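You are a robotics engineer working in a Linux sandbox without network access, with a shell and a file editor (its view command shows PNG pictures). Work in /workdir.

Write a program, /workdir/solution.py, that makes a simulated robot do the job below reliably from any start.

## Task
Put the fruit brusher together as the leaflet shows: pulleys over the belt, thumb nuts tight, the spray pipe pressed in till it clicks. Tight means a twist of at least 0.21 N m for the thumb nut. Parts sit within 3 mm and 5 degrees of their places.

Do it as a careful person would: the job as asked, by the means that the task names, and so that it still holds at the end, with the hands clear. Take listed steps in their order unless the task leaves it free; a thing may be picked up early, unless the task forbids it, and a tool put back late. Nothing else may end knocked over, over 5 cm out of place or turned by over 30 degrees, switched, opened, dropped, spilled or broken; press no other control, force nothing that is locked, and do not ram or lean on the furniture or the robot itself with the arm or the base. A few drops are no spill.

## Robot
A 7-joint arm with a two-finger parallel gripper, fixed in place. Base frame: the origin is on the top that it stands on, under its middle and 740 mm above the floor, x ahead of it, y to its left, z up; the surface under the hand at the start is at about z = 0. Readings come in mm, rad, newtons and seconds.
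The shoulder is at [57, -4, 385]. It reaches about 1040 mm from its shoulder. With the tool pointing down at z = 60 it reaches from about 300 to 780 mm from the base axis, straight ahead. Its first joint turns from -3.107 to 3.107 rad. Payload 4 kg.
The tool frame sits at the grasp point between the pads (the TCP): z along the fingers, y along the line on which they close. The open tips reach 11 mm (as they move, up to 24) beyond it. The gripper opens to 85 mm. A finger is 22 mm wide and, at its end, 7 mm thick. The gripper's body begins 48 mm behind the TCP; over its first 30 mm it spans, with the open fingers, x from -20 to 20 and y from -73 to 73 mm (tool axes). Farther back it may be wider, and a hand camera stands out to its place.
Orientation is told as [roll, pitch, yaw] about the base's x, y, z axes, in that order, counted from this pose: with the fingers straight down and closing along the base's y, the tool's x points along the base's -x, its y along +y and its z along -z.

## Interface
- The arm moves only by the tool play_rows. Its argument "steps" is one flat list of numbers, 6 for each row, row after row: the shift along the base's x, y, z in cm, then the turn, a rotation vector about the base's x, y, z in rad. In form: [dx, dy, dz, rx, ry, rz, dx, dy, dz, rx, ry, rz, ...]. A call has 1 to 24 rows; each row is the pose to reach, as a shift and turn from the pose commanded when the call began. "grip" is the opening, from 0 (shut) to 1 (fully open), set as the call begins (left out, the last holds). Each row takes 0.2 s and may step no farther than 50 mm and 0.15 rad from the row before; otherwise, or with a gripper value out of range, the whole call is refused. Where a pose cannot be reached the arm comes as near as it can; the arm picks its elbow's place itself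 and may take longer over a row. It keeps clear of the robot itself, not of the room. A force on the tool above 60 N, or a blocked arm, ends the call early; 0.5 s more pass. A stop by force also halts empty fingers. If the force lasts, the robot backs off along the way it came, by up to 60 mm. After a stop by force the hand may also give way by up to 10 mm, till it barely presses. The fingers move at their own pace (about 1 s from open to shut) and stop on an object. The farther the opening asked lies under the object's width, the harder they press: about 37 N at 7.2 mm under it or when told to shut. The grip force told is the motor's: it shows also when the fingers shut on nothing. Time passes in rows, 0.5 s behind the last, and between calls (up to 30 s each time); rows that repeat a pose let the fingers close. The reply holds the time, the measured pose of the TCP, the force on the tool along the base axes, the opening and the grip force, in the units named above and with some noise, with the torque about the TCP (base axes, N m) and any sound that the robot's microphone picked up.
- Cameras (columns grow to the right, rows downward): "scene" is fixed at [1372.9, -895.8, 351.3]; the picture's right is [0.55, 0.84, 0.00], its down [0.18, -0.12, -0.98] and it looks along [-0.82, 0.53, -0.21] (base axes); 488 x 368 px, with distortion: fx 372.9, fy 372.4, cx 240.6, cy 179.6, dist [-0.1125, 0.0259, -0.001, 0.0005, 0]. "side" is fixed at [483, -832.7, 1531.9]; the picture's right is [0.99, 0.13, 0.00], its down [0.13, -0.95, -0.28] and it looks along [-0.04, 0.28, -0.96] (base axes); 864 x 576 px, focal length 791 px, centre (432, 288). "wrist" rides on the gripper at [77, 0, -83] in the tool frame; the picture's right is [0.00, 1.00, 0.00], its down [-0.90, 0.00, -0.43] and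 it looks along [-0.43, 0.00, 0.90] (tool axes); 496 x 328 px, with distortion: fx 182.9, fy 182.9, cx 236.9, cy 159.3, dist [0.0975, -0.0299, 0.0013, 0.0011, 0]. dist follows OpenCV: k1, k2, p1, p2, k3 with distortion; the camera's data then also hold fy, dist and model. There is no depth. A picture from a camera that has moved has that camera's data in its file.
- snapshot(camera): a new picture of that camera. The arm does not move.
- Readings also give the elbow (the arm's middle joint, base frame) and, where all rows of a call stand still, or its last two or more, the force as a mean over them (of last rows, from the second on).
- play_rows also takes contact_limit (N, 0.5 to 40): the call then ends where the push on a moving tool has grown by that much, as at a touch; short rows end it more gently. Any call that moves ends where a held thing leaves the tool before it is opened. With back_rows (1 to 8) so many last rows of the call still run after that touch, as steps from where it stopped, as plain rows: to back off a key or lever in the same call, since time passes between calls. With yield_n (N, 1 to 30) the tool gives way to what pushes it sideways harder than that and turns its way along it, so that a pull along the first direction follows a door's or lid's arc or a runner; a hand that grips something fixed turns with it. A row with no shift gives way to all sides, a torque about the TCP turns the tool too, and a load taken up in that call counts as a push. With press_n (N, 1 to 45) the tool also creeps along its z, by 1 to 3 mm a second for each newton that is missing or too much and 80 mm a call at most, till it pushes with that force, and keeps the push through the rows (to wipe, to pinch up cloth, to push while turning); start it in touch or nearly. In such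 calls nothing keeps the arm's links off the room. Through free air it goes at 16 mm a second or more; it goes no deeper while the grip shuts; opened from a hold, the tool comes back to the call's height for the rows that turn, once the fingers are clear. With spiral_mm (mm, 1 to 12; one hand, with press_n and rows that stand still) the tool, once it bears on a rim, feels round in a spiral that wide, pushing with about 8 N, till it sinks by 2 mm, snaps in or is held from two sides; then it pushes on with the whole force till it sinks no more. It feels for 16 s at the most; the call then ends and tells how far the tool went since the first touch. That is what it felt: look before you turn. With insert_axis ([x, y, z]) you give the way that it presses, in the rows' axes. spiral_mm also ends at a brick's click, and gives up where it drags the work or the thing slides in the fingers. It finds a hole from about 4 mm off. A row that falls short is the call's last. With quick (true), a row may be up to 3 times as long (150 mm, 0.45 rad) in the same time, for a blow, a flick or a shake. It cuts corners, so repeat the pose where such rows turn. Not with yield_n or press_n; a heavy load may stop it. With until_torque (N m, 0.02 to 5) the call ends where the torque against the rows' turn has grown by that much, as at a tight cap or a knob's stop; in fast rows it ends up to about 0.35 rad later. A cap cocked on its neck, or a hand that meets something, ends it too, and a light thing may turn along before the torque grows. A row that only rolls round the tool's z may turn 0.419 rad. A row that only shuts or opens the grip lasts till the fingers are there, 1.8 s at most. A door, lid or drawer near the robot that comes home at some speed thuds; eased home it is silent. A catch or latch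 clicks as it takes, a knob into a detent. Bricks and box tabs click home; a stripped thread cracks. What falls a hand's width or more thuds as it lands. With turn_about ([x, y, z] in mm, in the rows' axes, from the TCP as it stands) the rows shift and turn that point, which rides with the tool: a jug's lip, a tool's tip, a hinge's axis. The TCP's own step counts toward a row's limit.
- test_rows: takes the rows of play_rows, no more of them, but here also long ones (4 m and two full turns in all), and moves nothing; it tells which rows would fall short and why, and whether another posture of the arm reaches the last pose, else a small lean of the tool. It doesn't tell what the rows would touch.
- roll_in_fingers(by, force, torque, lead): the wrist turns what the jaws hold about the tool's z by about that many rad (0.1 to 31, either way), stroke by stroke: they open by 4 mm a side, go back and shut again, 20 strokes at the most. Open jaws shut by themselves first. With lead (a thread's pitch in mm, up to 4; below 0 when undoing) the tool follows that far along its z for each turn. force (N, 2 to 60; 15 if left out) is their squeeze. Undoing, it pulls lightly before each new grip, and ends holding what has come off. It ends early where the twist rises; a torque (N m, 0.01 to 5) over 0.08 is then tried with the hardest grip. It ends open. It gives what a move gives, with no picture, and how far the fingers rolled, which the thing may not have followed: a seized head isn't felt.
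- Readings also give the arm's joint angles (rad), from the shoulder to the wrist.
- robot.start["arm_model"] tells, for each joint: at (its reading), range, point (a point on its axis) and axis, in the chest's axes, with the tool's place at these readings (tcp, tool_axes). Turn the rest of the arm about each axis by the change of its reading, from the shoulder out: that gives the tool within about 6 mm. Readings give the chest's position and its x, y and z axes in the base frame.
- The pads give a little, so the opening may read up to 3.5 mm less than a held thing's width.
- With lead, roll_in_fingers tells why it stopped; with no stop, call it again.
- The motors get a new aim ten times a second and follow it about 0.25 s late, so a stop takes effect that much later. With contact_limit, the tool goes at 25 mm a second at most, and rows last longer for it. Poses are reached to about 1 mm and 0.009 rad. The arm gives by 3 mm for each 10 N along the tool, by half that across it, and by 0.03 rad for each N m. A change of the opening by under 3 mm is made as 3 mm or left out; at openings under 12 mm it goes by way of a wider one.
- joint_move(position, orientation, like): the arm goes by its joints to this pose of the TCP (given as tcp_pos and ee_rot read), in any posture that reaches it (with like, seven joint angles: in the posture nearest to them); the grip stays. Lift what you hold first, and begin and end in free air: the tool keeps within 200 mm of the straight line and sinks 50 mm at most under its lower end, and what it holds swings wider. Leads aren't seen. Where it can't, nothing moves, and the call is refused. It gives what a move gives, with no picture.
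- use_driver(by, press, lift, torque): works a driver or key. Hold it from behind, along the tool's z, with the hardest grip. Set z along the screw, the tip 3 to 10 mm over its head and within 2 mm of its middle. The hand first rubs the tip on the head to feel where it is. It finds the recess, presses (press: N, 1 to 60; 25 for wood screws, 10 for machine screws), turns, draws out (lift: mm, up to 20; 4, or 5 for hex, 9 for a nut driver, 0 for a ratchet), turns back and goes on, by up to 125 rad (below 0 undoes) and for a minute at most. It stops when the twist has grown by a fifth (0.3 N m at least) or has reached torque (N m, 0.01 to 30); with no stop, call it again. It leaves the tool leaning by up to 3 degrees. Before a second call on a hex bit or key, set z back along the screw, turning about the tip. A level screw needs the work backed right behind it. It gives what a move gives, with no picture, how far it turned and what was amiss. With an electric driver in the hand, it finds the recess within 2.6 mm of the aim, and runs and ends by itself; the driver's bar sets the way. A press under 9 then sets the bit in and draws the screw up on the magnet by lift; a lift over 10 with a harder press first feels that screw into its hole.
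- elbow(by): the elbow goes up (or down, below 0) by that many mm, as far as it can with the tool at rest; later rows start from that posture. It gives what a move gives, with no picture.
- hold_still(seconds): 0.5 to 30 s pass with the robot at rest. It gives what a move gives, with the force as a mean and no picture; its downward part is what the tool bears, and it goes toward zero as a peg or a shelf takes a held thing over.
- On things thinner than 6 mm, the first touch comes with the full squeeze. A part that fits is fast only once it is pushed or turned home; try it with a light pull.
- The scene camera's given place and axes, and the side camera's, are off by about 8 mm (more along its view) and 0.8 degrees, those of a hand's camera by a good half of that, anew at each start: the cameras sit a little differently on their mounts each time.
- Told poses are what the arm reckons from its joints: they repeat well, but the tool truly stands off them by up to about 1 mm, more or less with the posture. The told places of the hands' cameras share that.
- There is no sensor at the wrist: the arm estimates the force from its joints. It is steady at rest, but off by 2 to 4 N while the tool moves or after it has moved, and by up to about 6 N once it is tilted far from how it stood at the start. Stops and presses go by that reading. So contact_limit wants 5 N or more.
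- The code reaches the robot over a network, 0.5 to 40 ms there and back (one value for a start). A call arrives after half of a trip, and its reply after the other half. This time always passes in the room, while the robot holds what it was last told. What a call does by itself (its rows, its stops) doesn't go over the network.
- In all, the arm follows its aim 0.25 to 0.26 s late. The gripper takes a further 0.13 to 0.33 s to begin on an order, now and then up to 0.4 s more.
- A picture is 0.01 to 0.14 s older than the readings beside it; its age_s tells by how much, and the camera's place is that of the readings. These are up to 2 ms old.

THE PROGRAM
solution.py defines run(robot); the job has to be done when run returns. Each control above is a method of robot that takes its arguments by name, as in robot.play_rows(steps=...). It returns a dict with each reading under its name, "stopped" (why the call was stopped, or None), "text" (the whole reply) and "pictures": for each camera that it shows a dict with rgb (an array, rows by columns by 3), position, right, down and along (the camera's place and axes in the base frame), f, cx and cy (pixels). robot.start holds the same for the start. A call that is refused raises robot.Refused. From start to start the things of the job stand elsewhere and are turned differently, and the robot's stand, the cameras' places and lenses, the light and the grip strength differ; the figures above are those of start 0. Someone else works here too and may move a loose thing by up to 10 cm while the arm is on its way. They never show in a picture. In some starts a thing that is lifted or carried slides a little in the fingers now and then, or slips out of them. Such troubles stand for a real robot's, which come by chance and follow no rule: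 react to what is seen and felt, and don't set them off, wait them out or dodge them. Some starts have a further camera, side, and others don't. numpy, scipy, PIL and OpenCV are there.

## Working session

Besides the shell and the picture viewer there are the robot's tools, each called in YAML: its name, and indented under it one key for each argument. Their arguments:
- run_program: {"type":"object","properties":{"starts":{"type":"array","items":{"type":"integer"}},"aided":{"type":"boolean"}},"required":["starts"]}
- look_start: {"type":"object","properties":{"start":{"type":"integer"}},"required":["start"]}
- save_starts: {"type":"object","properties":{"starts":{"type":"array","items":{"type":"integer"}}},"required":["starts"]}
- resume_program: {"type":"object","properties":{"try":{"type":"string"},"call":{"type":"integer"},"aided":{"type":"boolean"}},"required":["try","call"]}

Start 0 reads:
time_s: 0.0
tcp_pos: [434.7, -326.1, 344.0]
ee_rot: [0.0, 0.0, 0.0]
wrist_force: [0.0, 0.0, 0.0]
ft_torque: [0.0, 0.0, 0.0]
grip_width: 85.1
grasp_force: 0.0
joint angles: [-0.646, 0.492, 0.117, 1.41, -0.058, 1.243, -2.374]
elbow: [216.0, -124.1, 755.1]
chest position: [0.0, 0.2, 384.9]
chest axes: [[1.0, 0.0, 0.0], [0.0, 1.0, 0.0], [0.0, 0.0, 1.0]]
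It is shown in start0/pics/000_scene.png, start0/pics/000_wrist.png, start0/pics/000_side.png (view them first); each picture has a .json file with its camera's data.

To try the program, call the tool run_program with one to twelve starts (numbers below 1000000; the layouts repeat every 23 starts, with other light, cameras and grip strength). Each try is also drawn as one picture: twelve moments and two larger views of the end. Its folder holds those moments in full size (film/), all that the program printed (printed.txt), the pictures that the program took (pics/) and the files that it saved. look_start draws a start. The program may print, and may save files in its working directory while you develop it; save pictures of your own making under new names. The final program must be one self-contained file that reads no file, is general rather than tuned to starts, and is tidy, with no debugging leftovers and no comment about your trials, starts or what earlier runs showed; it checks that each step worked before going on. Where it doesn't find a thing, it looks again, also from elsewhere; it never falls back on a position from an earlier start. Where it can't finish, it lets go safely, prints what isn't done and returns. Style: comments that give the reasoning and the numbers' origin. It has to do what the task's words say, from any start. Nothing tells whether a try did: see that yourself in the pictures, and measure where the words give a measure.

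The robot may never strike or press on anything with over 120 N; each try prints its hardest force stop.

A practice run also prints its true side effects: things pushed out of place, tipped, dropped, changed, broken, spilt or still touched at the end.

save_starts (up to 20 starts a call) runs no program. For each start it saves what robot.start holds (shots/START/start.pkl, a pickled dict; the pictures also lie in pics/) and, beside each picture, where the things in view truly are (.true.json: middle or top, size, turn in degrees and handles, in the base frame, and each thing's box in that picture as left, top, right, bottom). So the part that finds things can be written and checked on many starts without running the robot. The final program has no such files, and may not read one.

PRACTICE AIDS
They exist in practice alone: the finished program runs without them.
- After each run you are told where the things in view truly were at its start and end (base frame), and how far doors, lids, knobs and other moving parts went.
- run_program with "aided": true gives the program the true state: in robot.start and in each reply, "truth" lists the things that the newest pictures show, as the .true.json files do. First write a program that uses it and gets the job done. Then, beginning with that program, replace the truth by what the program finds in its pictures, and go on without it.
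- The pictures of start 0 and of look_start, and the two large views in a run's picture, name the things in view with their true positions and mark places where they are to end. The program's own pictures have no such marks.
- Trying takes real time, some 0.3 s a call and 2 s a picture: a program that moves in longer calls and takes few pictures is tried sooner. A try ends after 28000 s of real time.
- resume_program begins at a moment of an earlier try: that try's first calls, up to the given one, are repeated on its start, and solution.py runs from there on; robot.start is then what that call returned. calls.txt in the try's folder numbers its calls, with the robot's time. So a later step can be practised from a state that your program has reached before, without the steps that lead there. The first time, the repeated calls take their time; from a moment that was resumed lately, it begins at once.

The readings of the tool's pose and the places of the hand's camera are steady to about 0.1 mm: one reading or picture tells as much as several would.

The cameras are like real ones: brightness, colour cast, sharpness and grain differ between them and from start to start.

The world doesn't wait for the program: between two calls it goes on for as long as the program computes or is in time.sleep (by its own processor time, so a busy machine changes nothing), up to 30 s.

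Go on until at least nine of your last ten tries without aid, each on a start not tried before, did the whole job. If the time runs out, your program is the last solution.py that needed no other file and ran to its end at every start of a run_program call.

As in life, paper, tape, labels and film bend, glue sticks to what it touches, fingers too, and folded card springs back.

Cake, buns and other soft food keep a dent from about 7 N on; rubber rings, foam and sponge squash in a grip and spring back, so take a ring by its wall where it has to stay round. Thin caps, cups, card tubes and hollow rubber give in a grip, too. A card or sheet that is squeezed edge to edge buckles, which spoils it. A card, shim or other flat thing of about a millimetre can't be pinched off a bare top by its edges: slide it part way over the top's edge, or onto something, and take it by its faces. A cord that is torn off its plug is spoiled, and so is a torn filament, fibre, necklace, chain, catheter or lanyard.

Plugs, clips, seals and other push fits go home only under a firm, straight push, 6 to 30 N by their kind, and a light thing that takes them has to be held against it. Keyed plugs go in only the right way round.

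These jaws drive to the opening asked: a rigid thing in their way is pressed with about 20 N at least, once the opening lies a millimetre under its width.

```bash
cd /workdir; ls -laR . | head -50; for f in start0/pics/*.json; do echo $f; cat $f; echo; done; nproc; free -g; python3 -c "import cv2, scipy, numpy; print(cv2.__version__, scipy.__version__, numpy.__version__)"
```

```text
.:
total 16
drwxr-xr-x  4 agent agent 4096 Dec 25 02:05 .
drwxr-xr-x 22 root  root  4096 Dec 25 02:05 ..
drwxr-xr-x  2 agent agent 4096 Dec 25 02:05 pics
drwxr-xr-x  3 agent agent 4096 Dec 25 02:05 start0

./pics:
total 8
drwxr-xr-x 2 agent agent 4096 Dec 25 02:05 .
drwxr-xr-x 4 agent agent 4096 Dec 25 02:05 ..

./start0:
total 12
drwxr-xr-x 3 agent agent 4096 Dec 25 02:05 .
drwxr-xr-x 4 agent agent 4096 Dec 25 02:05 ..
drwxr-xr-x 2 agent agent 4096 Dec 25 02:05 pics

./start0/pics:
total 1332
drwxr-xr-x 2 agent agent   4096 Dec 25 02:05 .
drwxr-xr-x 3 agent agent   4096 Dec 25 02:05 ..
-rw-r--r-- 1 agent agent    273 Jan  1  1970 000_scene.json
-rw-r--r-- 1 agent agent 284057 Jan  1  1970 000_scene.png
-rw-r--r-- 1 agent agent    196 Jan  1  1970 000_side.json
-rw-r--r-- 1 agent agent 772617 Jan  1  1970 000_side.png
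-rw-r--r-- 1 agent agent    270 Jan  1  1970 000_wrist.json
-rw-r--r-- 1 agent agent 278700 Jan  1  1970 000_wrist.png
start0/pics/000_scene.json
{"position": [1372.9, -895.8, 351.3], "right": [0.5469, 0.8372, 0.0], "down": [0.1786, -0.1167, -0.977], "along": [-0.8179, 0.5343, -0.2133], "f": 372.9, "cx": 240.6, "cy": 179.6, "fy": 372.4, "dist": [-0.1125, 0.0259, -0.001, 0.0005, 0], "model": "radial", "age_s": 0.096}
start0/pics/000_side.json
{"position": [483.0, -832.7, 1531.9], "right": [0.9913, 0.1315, 0.0], "down": [0.1261, -0.9505, -0.2838], "along": [-0.0373, 0.2814, -0.9589], "f": 791.3, "cx": 432.0, "cy": 288.0, "age_s": 0.085}
start0/pics/000_wrist.json
{"position": [358.0, -326.5, 426.0], "right": [0.0009, 1.0, 0.0029], "down": [0.9027, -0.002, 0.4305], "along": [0.4305, 0.0023, -0.9026], "f": 182.9, "cx": 236.9, "cy": 159.3, "fy": 182.9, "dist": [0.0975, -0.0299, 0.0013, 0.0011, 0], "model": "radial", "age_s": 0.032}
2
               total        used        free      shared  buff/cache   available
Mem:               3           0           3           0           0           3
Swap:              0           0           0
4.12.0 1.16.1 2.3.5
```

View /workdir/start0/pics/000_scene.png

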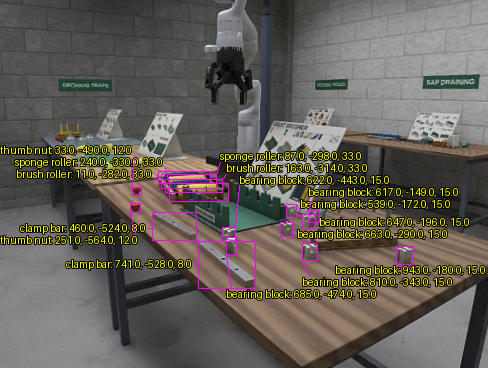

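View /workdir/start0/pics/000_wrist.png

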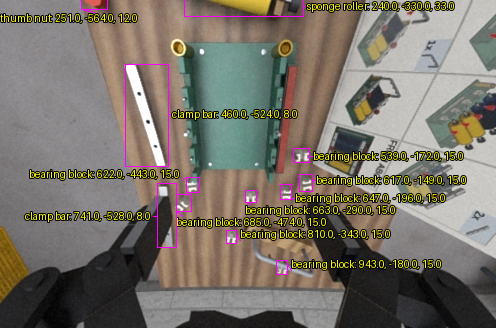

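View /workdir/start0/pics/000_side.png

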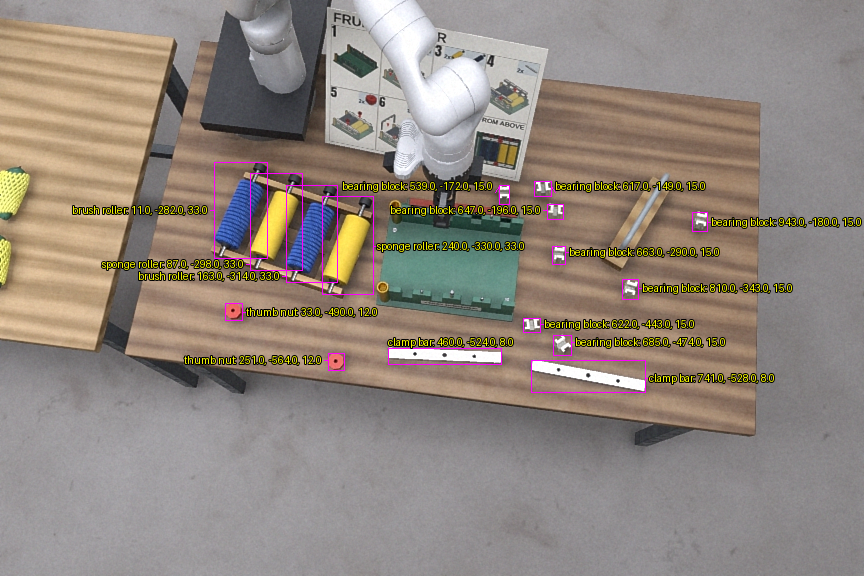

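save_starts:
  starts: [0,1,2,3,4,5,6,7,8,9,10,11]

```text
shots/0: start.pkl, pics/000_scene.true.json, pics/000_wrist.true.json, pics/000_side.true.json
shots/1: start.pkl, pics/000_scene.true.json, pics/000_wrist.true.json, pics/000_side.true.json
shots/2: start.pkl, pics/000_scene.true.json, pics/000_wrist.true.json, pics/000_side.true.json
shots/3: start.pkl, pics/000_scene.true.json, pics/000_wrist.true.json, pics/000_side.true.json
shots/4: start.pkl, pics/000_scene.true.json, pics/000_wrist.true.json, pics/000_side.true.json
shots/5: start.pkl, pics/000_scene.true.json, pics/000_wrist.true.json, pics/000_side.true.json
shots/6: start.pkl, pics/000_scene.true.json, pics/000_wrist.true.json, pics/000_side.true.json
shots/7: start.pkl, pics/000_scene.true.json, pics/000_wrist.true.json, pics/000_side.true.json
shots/8: start.pkl, pics/000_scene.true.json, pics/000_wrist.true.json, pics/000_side.true.json
shots/9: start.pkl, pics/000_scene.true.json, pics/000_wrist.true.json, pics/000_side.true.json
shots/10: start.pkl, pics/000_scene.true.json, pics/000_wrist.true.json, pics/000_side.true.json
shots/11: start.pkl, pics/000_scene.true.json, pics/000_wrist.true.json, pics/000_side.true.json
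```

look_start:
  start: 1

```text
time_s: 0.0
tcp_pos: [507.7, 195.1, 292.4]
ee_rot: [0.0, -0.002, 0.0]
wrist_force: [0.0, 0.0, 0.0]
ft_torque: [0.0, 0.0, 0.0]
grip_width: 85.2
grasp_force: 0.2
joint angles: [0.014, 0.616, -0.651, 1.518, 0.396, 1.14, 2.398]
elbow: [299.9, -3.0, 730.0]
chest position: [-0.2, 0.1, 384.8]
chest axes: [[1.0, -0.0002, 0.0], [0.0002, 1.0, 0.0], [0.0, 0.0, 1.0]]
pictures: runs/002_start1/pics/000_scene.png, runs/002_start1/pics/000_wrist.png, runs/002_start1/pics/000_side.png
```

```bash
cd /workdir; ls shots/0 shots/0/pics; cat shots/0/pics/000_side.true.json; echo; cat shots/0/pics/000_wrist.true.json; python3 -c "
import pickle
d=pickle.load(open('shots/0/start.pkl','rb'))
for k,v in d.items():
    if k!='pictures': print(k, v)
    else:
        for c,p in v.items(): print(c,{a:(b if a!='rgb' else b.shape) for a,b in p.items()})
"
```

```text
shots/0:
pics
start.pkl

shots/0/pics:
000_scene.json
000_scene.png
000_scene.true.json
000_side.json
000_side.png
000_side.true.json
000_wrist.json
000_wrist.png
000_wrist.true.json
{"time_s": 0.0, "things": [{"name": "bearing block", "centre": [647.0, -196.0, 15.0], "size": [28.0, 19.0, 30.0], "yaw": 0.0, "tilt": 0, "foot_top_z": [0.0, 30.0], "box": [547, 204, 563, 219]}, {"name": "bearing block", "centre": [663.0, -290.0, 15.0], "size": [28.0, 19.0, 30.0], "yaw": 92.0, "tilt": 0, "foot_top_z": [0.0, 30.0], "box": [552, 246, 565, 264]}, {"name": "bearing block", "centre": [943.0, -180.0, 15.0], "size": [28.0, 19.0, 30.0], "yaw": 85.0, "tilt": 0, "foot_top_z": [0.0, 30.0], "box": [692, 212, 707, 231]}, {"name": "bearing block", "centre": [539.0, -172.0, 15.0], "size": [28.0, 19.0, 30.0], "yaw": 97.0, "tilt": 0, "foot_top_z": [0.0, 30.0], "box": [499, 185, 509, 204]}, {"name": "bearing block", "centre":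 [685.0, -474.0, 15.0], "size": [28.0, 19.0, 30.0], "yaw": -48.0, "tilt": 0, "foot_top_z": [0.0, 30.0], "box": [553, 335, 571, 355]}, {"name": "bearing block", "centre": [810.0, -343.0, 15.0], "size": [28.0, 19.0, 30.0], "yaw": 80.0, "tilt": 0, "foot_top_z": [0.0, 30.0], "box": [622, 279, 638, 299]}, {"name": "bearing block", "centre": [617.0, -149.0, 15.0], "size": [28.0, 19.0, 30.0], "yaw": -167.0, "tilt": 0, "foot_top_z": [0.0, 30.0], "box": [534, 181, 551, 196]}, {"name": "bearing block", "centre": [622.0, -443.0, 15.0], "size": [28.0, 19.0, 30.0], "yaw": -168.0, "tilt": 0, "foot_top_z": [0.0, 30.0], "box": [523, 318, 540, 332]}, {"name": "brush roller", "centre": [163.0, -314.0, 33.0], "size": [52.0, 212.0, 52.0], "yaw": -12.0, "tilt": 11, "foot_top_z": [2.0, 63.0], "box": [286, 185, 337, 282]}, {"name": "brush roller", "centre": [11.0, -282.0, 33.0], "size": [52.0, 212.0, 52.0], "yaw": -12.0, "tilt": 11, "foot_top_z": [2.0, 63.0], "box": [214, 162, 267, 258]}, {"name": "sponge roller", "centre": [240.0, -330.0, 33.0], "size": [52.0, 212.0, 52.0], "yaw": -12.0, "tilt": 11, "foot_top_z": [2.0, 63.0], "box": [322, 196, 373, 294]}, {"name": "sponge roller", "centre": [87.0, -298.0, 33.0], "size": [52.0, 212.0, 52.0], "yaw": -12.0, "tilt": 11, "foot_top_z": [2.0, 63.0], "box": [250, 173, 302, 270]}, {"name": "clamp bar", "centre": [460.0, -524.0, 8.0], "size": [220.0, 20.0, 16.0], "yaw": -175.0, "tilt": 0, "foot_top_z": [0.0, 16.0], "box": [388, 348, 501, 364]}, {"name": "clamp bar", "centre": [741.0, -528.0, 8.0], "size": [220.0, 20.0, 16.0], "yaw": 177.0, "tilt": 0, "foot_top_z": [0.0, 16.0], "box": [531, 360, 645, 392]}, {"name": "thumb nut", "centre": [33.0, -490.0, 12.0], "size": [32.0, 32.0, 23.0], "yaw": -55.0, "tilt": 0, "foot_top_z": [0.0, 23.0], "box": [225, 303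, 242, 320]}, {"name": "thumb nut", "centre": [251.0, -564.0, 12.0], "size": [32.0, 32.0, 23.0], "yaw": -53.0, "tilt": 0, "foot_top_z": [0.0, 23.0], "box": [328, 353, 344, 370]}]}
{"time_s": 0.0, "things": [{"name": "bearing block", "centre": [647.0, -196.0, 15.0], "size": [28.0, 19.0, 30.0], "yaw": 0.0, "tilt": 0, "foot_top_z": [0.0, 30.0], "box": [280, 184, 291, 199]}, {"name": "bearing block", "centre": [663.0, -290.0, 15.0], "size": [28.0, 19.0, 30.0], "yaw": 92.0, "tilt": 0, "foot_top_z": [0.0, 30.0], "box": [245, 190, 256, 202]}, {"name": "bearing block", "centre": [943.0, -180.0, 15.0], "size": [28.0, 19.0, 30.0], "yaw": 85.0, "tilt": 0, "foot_top_z": [0.0, 30.0], "box": [276, 260, 287, 274]}, {"name": "bearing block", "centre": [539.0, -172.0, 15.0], "size": [28.0, 19.0, 30.0], "yaw": 97.0, "tilt": 0, "foot_top_z": [0.0, 30.0], "box": [293, 148, 309, 162]}, {"name": "bearing block", "centre": [685.0, -474.0, 15.0], "size": [28.0, 19.0, 30.0], "yaw": -48.0, "tilt": 0, "foot_top_z": [0.0, 30.0], "box": [176, 194, 191, 211]}, {"name": "bearing block", "centre": [810.0, -343.0, 15.0], "size": [28.0, 19.0, 30.0], "yaw": 80.0, "tilt": 0, "foot_top_z": [0.0, 30.0], "box": [226, 230, 236, 243]}, {"name": "bearing block", "centre": [617.0, -149.0, 15.0], "size": [28.0, 19.0, 30.0], "yaw": -167.0, "tilt": 0, "foot_top_z": [0.0, 30.0], "box": [299, 174, 312, 191]}, {"name": "bearing block", "centre": [622.0, -443.0, 15.0], "size": [28.0, 19.0, 30.0], "yaw": -168.0, "tilt": 0, "foot_top_z": [0.0, 30.0], "box": [186, 177, 199, 192]}, {"name": "brush roller", "centre": [163.0, -314.0, 33.0], "size": [52.0, 212.0, 52.0], "yaw": -12.0, "tilt": 11, "foot_top_z": [2.0, 63.0]}, {"name": "brush roller", "centre": [11.0, -282.0, 33.0], "size": [52.0, 212.0, 52.0], "yaw": -12.0, "tilt":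 11, "foot_top_z": [2.0, 63.0]}, {"name": "sponge roller", "centre": [240.0, -330.0, 33.0], "size": [52.0, 212.0, 52.0], "yaw": -12.0, "tilt": 11, "foot_top_z": [2.0, 63.0], "box": [184, -11, 303, 16]}, {"name": "sponge roller", "centre": [87.0, -298.0, 33.0], "size": [52.0, 212.0, 52.0], "yaw": -12.0, "tilt": 11, "foot_top_z": [2.0, 63.0]}, {"name": "clamp bar", "centre": [460.0, -524.0, 8.0], "size": [220.0, 20.0, 16.0], "yaw": -175.0, "tilt": 0, "foot_top_z": [0.0, 16.0], "box": [125, 64, 168, 166]}, {"name": "clamp bar", "centre": [741.0, -528.0, 8.0], "size": [220.0, 20.0, 16.0], "yaw": 177.0, "tilt": 0, "foot_top_z": [0.0, 16.0], "box": [157, 183, 176, 247]}, {"name": "thumb nut", "centre": [33.0, -490.0, 12.0], "size": [32.0, 32.0, 23.0], "yaw": -55.0, "tilt": 0, "foot_top_z": [0.0, 23.0]}, {"name": "thumb nut", "centre": [251.0, -564.0, 12.0], "size": [32.0, 32.0, 23.0], "yaw": -53.0, "tilt": 0, "foot_top_z": [0.0, 23.0], "box": [81, -13, 107, 9]}]}stopped None
text time_s: 0.0
tcp_pos: [434.7, -326.1, 344.0]
ee_rot: [0.0, 0.0, 0.0]
wrist_force: [0.0, 0.0, 0.0]
ft_torque: [0.0, 0.0, 0.0]
grip_width: 85.1
grasp_force: 0.0
joint angles: [-0.646, 0.492, 0.117, 1.41, -0.058, 1.243, -2.374]
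elbow: [216.0, -124.1, 755.1]
chest position: [0.0, 0.2, 384.9]
chest axes: [[1.0, 0.0, 0.0], [0.0, 1.0, 0.0], [0.0, 0.0, 1.0]]
time_s 0.0
tcp_pos [434.7, -326.1, 344.0]
ee_rot [0.0, 0.0, 0.0]
wrist_force [0.0, 0.0, 0.0]
ft_torque [0.0, 0.0, 0.0]
grip_width 85.1
grasp_force 0.0
joint angles [-0.646, 0.492, 0.117, 1.41, -0.058, 1.243, -2.374]
elbow [216.0, -124.1, 755.1]
chest position [0.0, 0.2, 384.9]
chest axes [[1.0, 0.0, 0.0], [0.0, 1.0, 0.0], [0.0, 0.0, 1.0]]
scene {'position': array([1372.9, -895.8,  351.3]), 'right': array([0.5469, 0.8372, 0.    ]), 'down': array([ 0.1786, -0.1167, -0.977 ]), 'along': array([-0.8179,  0.5343, -0.2133]), 'f': 372.9, 'cx': 240.6, 'cy': 179.6, 'fy': 372.4, 'dist': array([-0.1125,  0.0259, -0.001 ,  0.0005,  0.    ]), 'model': 'radial', 'age_s': 0.096, 'rgb': (368, 488, 3)}
wrist {'position': array([ 358. , -326.5,  426. ]), 'right': array([9.0e-04, 1.0e+00, 2.9e-03]), 'down': array([ 0.9027, -0.002 ,  0.4305]), 'along': array([ 0.4305,  0.0023, -0.9026]), 'f': 182.9, 'cx': 236.9, 'cy': 159.3, 'fy': 182.9, 'dist': array([ 0.0975, -0.0299,  0.0013,  0.0011,  0.    ]), 'model': 'radial', 'age_s': 0.032, 'rgb': (328, 496, 3)}
side {'position': array([ 483. , -832.7, 1531.9]), 'right': array([0.9913, 0.1315, 0.    ]), 'down': array([ 0.1261, -0.9505, -0.2838]), 'along': array([-0.0373,  0.2814, -0.9589]), 'f': 791.3, 'cx': 432.0, 'cy': 288.0, 'age_s': 0.085, 'rgb': (576, 864, 3)}
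arm_model {'at': [-0.6463, 0.49201, 0.11659, 1.41058, -0.05829, 1.2425, -2.37417], 'range': [[-3.05433, 3.05433], [-2.19911, 2.19911], [-3.05433, 3.05433], [0.03491, 2.53073], [-3.05433, 3.05433], [-2.04204, 2.04204], [-3.05433, 3.05433]], 'point': [[60.0, 0.0, -128.3], [56.8, -4.3, 0.0], [132.2, -69.2, 185.5], [215.9, -124.4, 370.6], [362.2, -256.8, 303.0], [434.4, -326.3, 268.8], [434.6, -326.2, 101.4]], 'axis': [[0.0, 0.0, 1.0], [0.6023, 0.7983, 0.0], [-0.3771, 0.2845, -0.8814], [0.68, 0.7311, -0.0549], [-0.6809, 0.6575, 0.3225], [0.6947, 0.7193, 0.0001], [-0.0001, -0.0001, 1.0]], 'slides': [False, False, False, False, False, False, False], 'tcp': [434.6, -326.2, -40.7], 'tool_axes': [[-1.0, 0.0006, -0.0001], [0.0006, 1.0, 0.0001], [0.0001, 0.0001, -1.0]]}
```

View /workdir/runs/002_start1/pics/000_side.png

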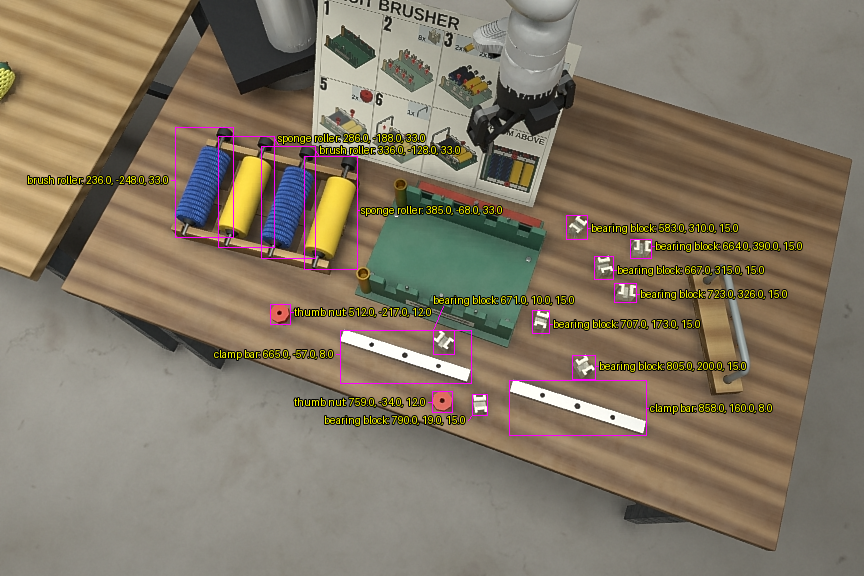

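```bash
cd /workdir; mkdir -p v; cat > mont.py <<'E'
import cv2, numpy as np, sys
def mont(files, cols, out, scale=1.0):
    ims=[cv2.imread(f) for f in files]
    h=max(i.shape[0] for i in ims); w=max(i.shape[1] for i in ims)
    rows=(len(ims)+cols-1)//cols
    M=np.zeros((rows*h,cols*w,3),np.uint8)
    for k,i in enumerate(ims):
        M[k//cols*h:k//cols*h+i.shape[0],k%cols*w:k%cols*w+i.shape[1]]=i
    if scale!=1: M=cv2.resize(M,None,fx=scale,fy=scale,interpolation=cv2.INTER_CUBIC if scale>1 else cv2.INTER_AREA)
    cv2.imwrite(out,M)
if __name__=='__main__':
    mont(sys.argv[4:],int(sys.argv[2]),sys.argv[1],float(sys.argv[3]))
E
python3 mont.py v/a.png 3 0.75 shots/{0..11}/pics/000_side.png; python3 mont.py v/b.png 3 1 shots/{0..11}/pics/000_wrist.png;  python3 mont.py v/c.png 3 1 shots/{0..11}/pics/000_scene.png
```

```text
(no output)
```

View /workdir/v/a.png

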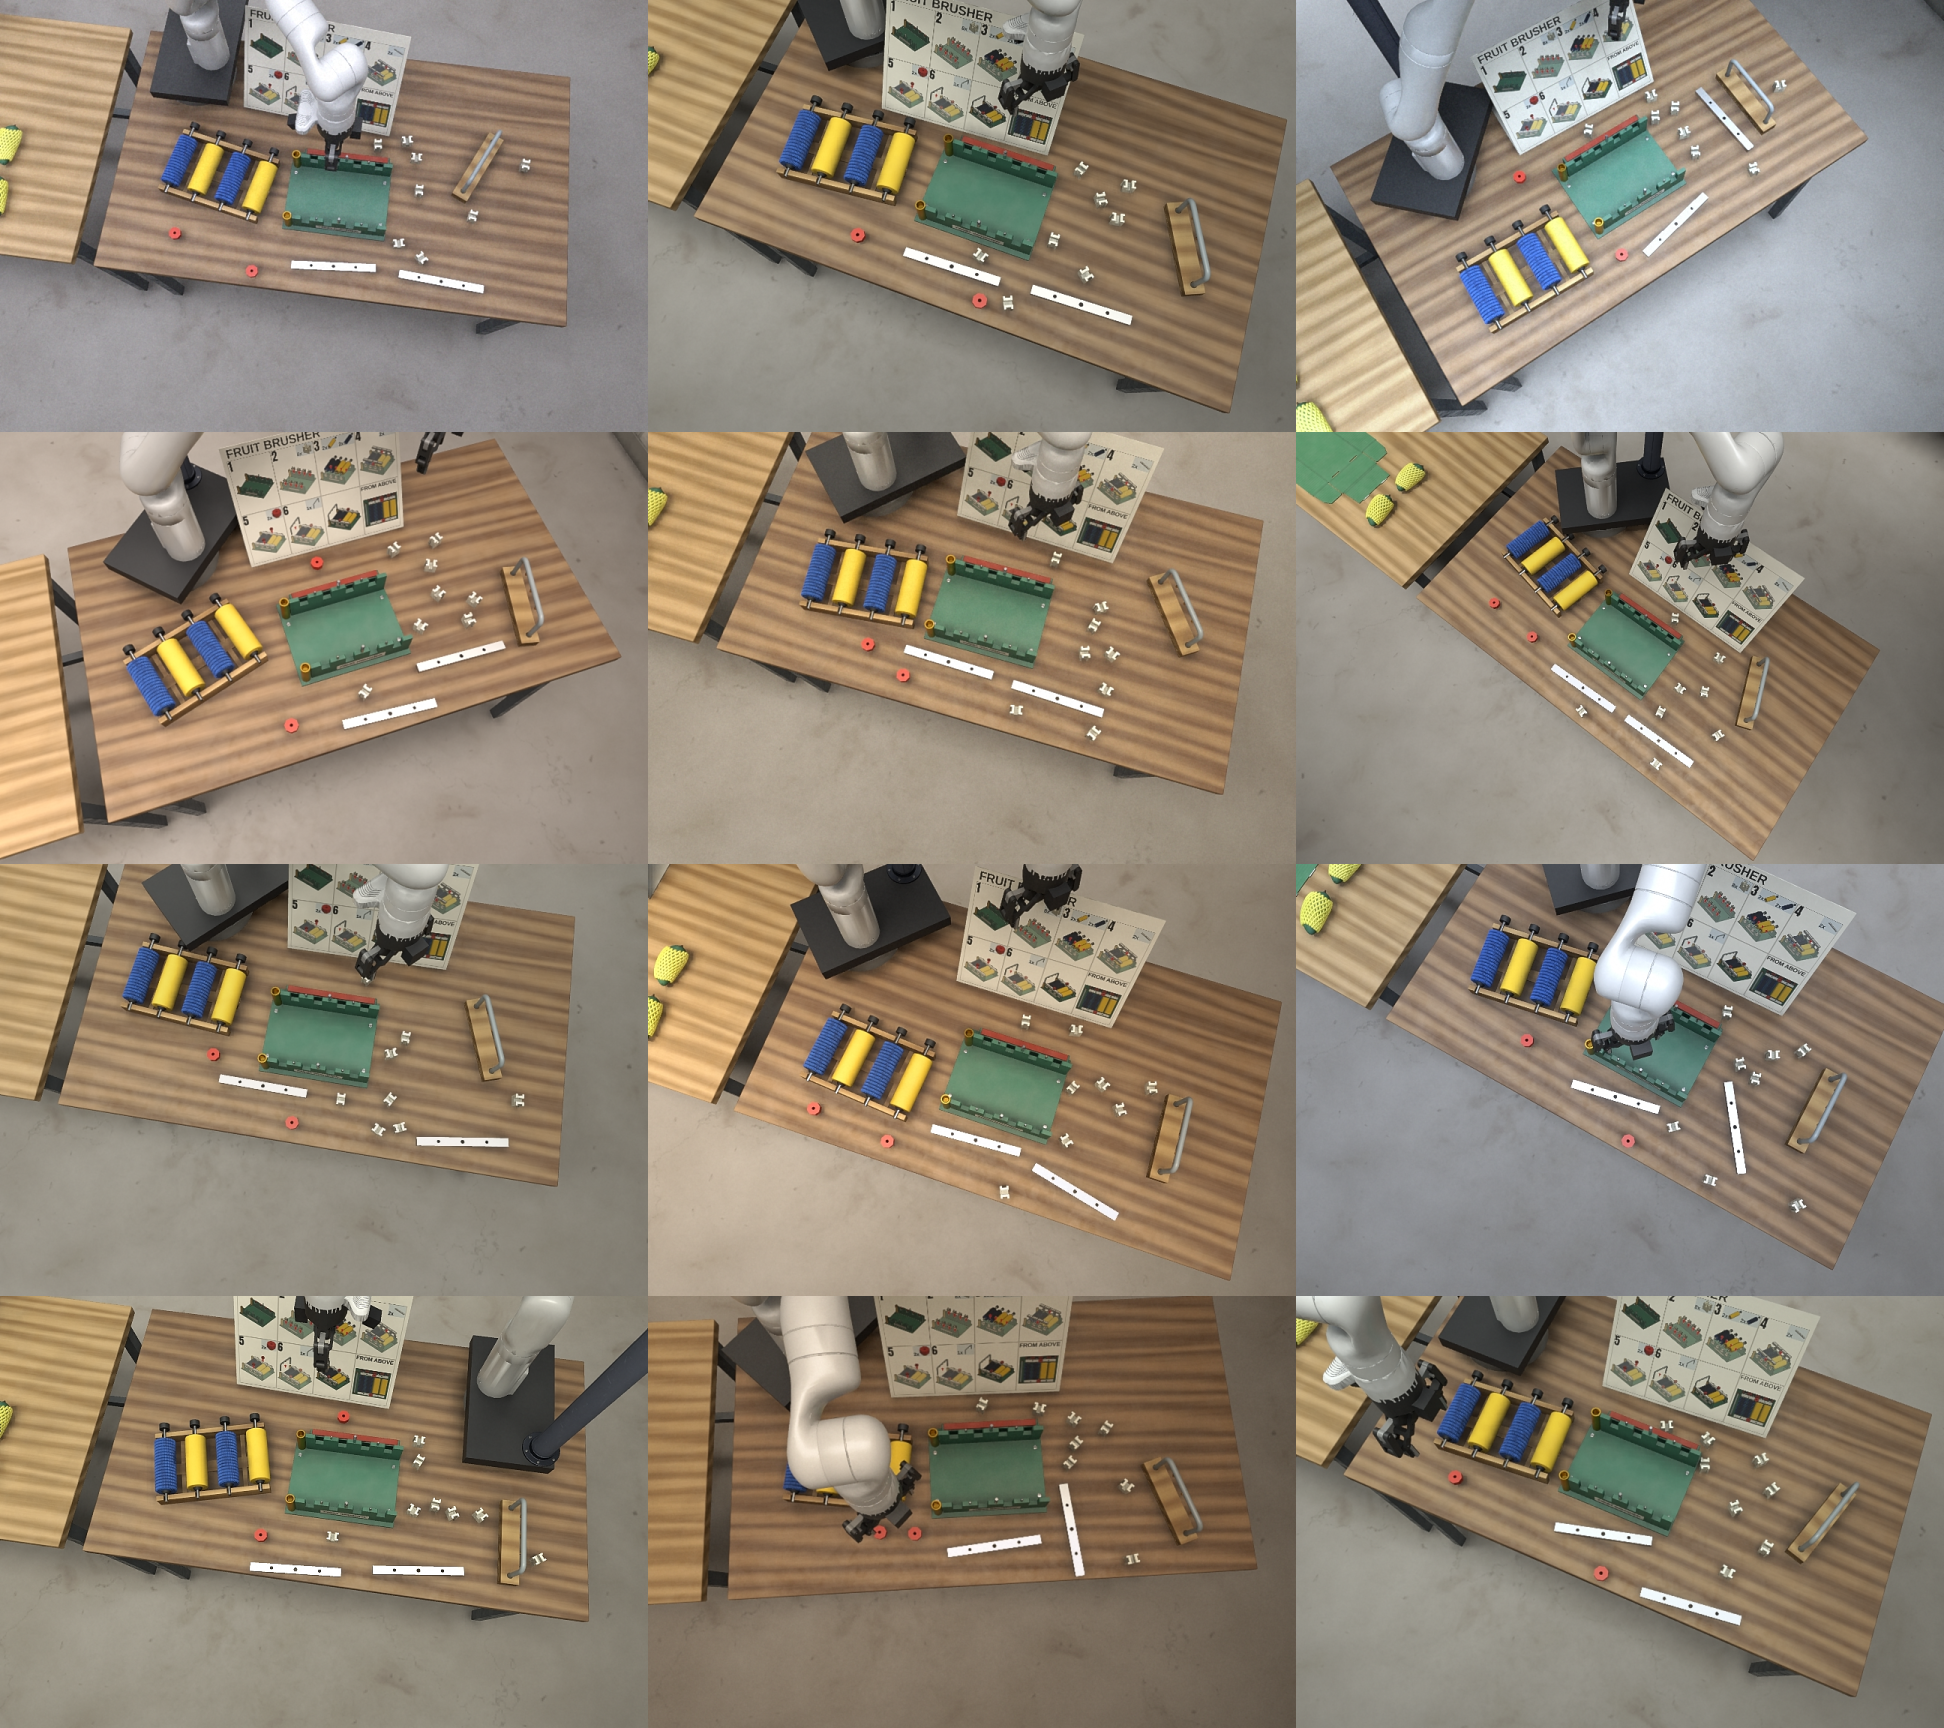

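View /workdir/v/b.png

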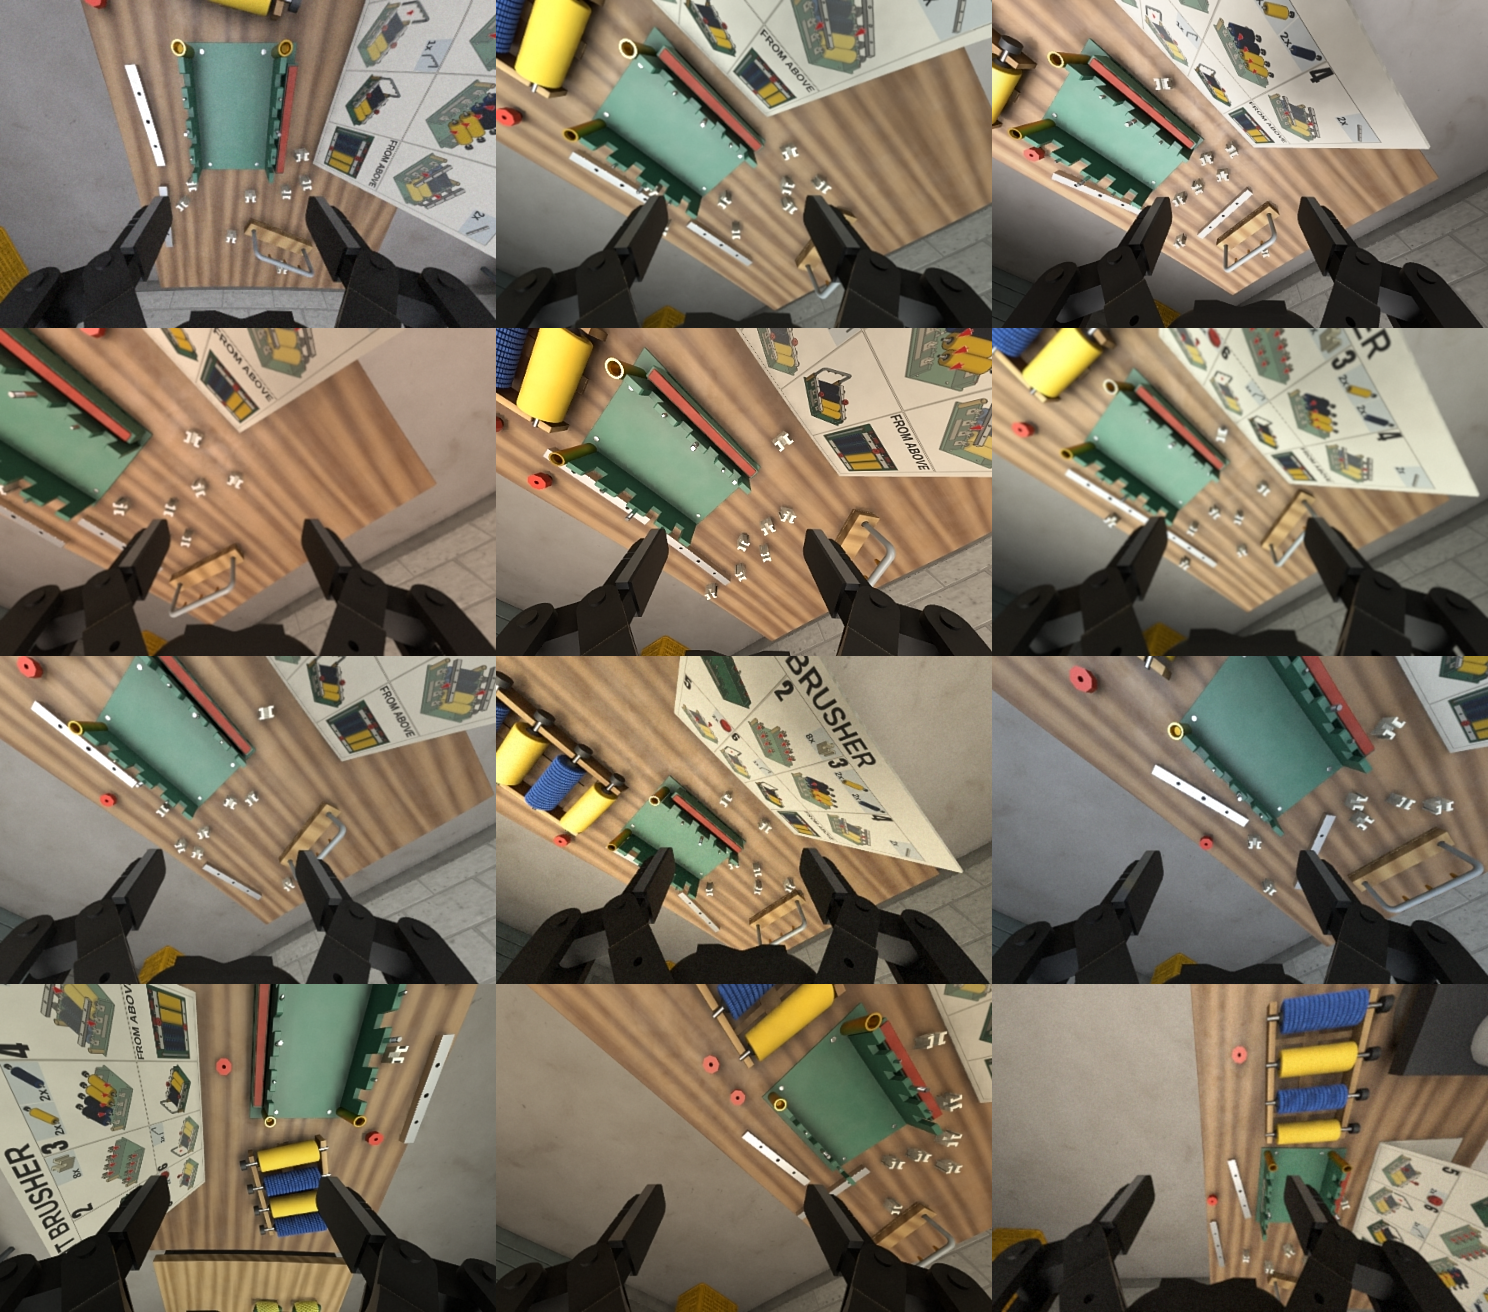

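View /workdir/v/c.png

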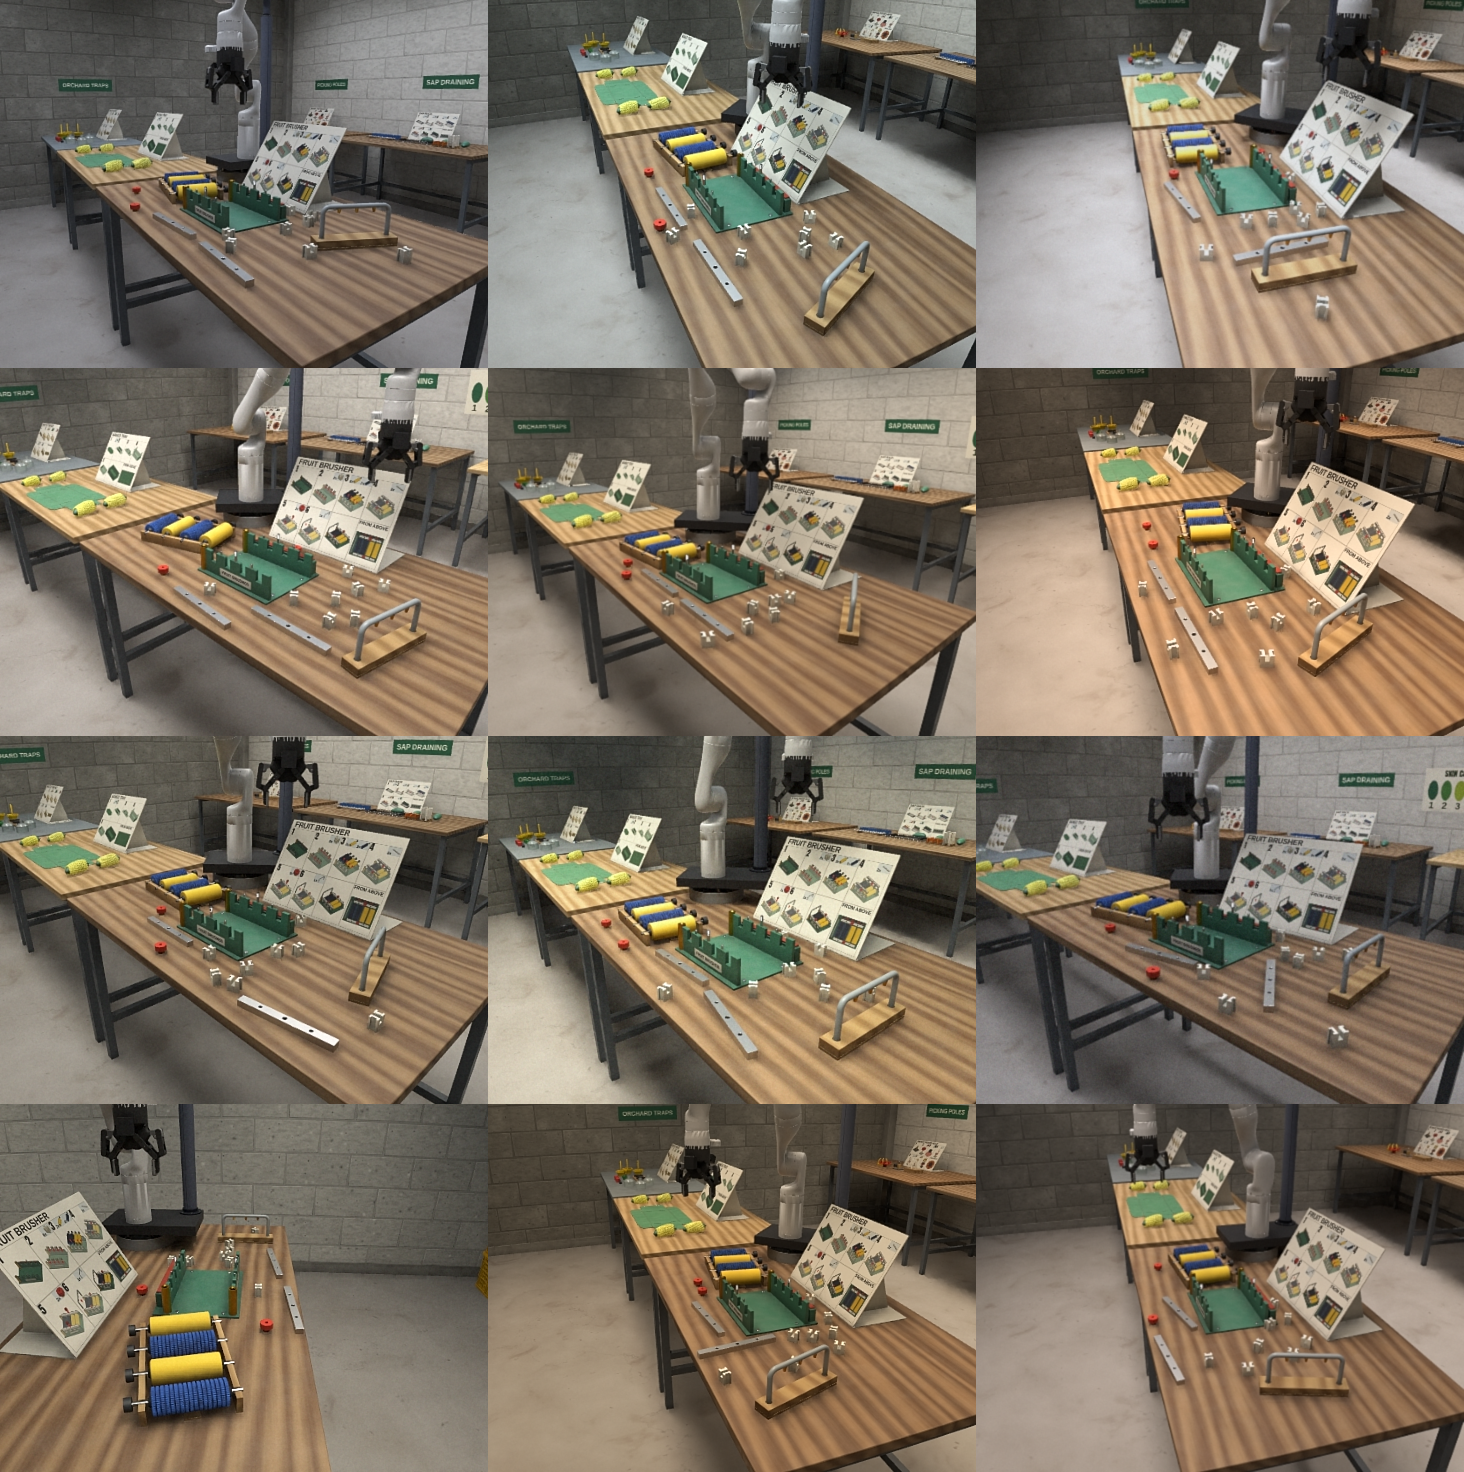

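save_starts:
  starts: [12,13,14,15,16,17,18,19,20,21,22,23,24,46]

```text
shots/12: start.pkl, pics/000_scene.true.json, pics/000_wrist.true.json, pics/000_side.true.json
shots/13: start.pkl, pics/000_scene.true.json, pics/000_wrist.true.json, pics/000_side.true.json
shots/14: start.pkl, pics/000_scene.true.json, pics/000_wrist.true.json, pics/000_side.true.json
shots/15: start.pkl, pics/000_scene.true.json, pics/000_wrist.true.json, pics/000_side.true.json
shots/16: start.pkl, pics/000_scene.true.json, pics/000_wrist.true.json, pics/000_side.true.json
shots/17: start.pkl, pics/000_scene.true.json, pics/000_wrist.true.json, pics/000_side.true.json
shots/18: start.pkl, pics/000_scene.true.json, pics/000_wrist.true.json, pics/000_side.true.json
shots/19: start.pkl, pics/000_scene.true.json, pics/000_wrist.true.json, pics/000_side.true.json
shots/20: start.pkl, pics/000_scene.true.json, pics/000_wrist.true.json, pics/000_side.true.json
shots/21: start.pkl, pics/000_scene.true.json, pics/000_wrist.true.json, pics/000_side.true.json
shots/22: start.pkl, pics/000_scene.true.json, pics/000_wrist.true.json, pics/000_side.true.json
shots/23: start.pkl, pics/000_scene.true.json, pics/000_wrist.true.json, pics/000_side.true.json
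shots/24: start.pkl, pics/000_scene.true.json, pics/000_wrist.true.json, pics/000_side.true.json
shots/46: start.pkl, pics/000_scene.true.json, pics/000_wrist.true.json, pics/000_side.true.json
```

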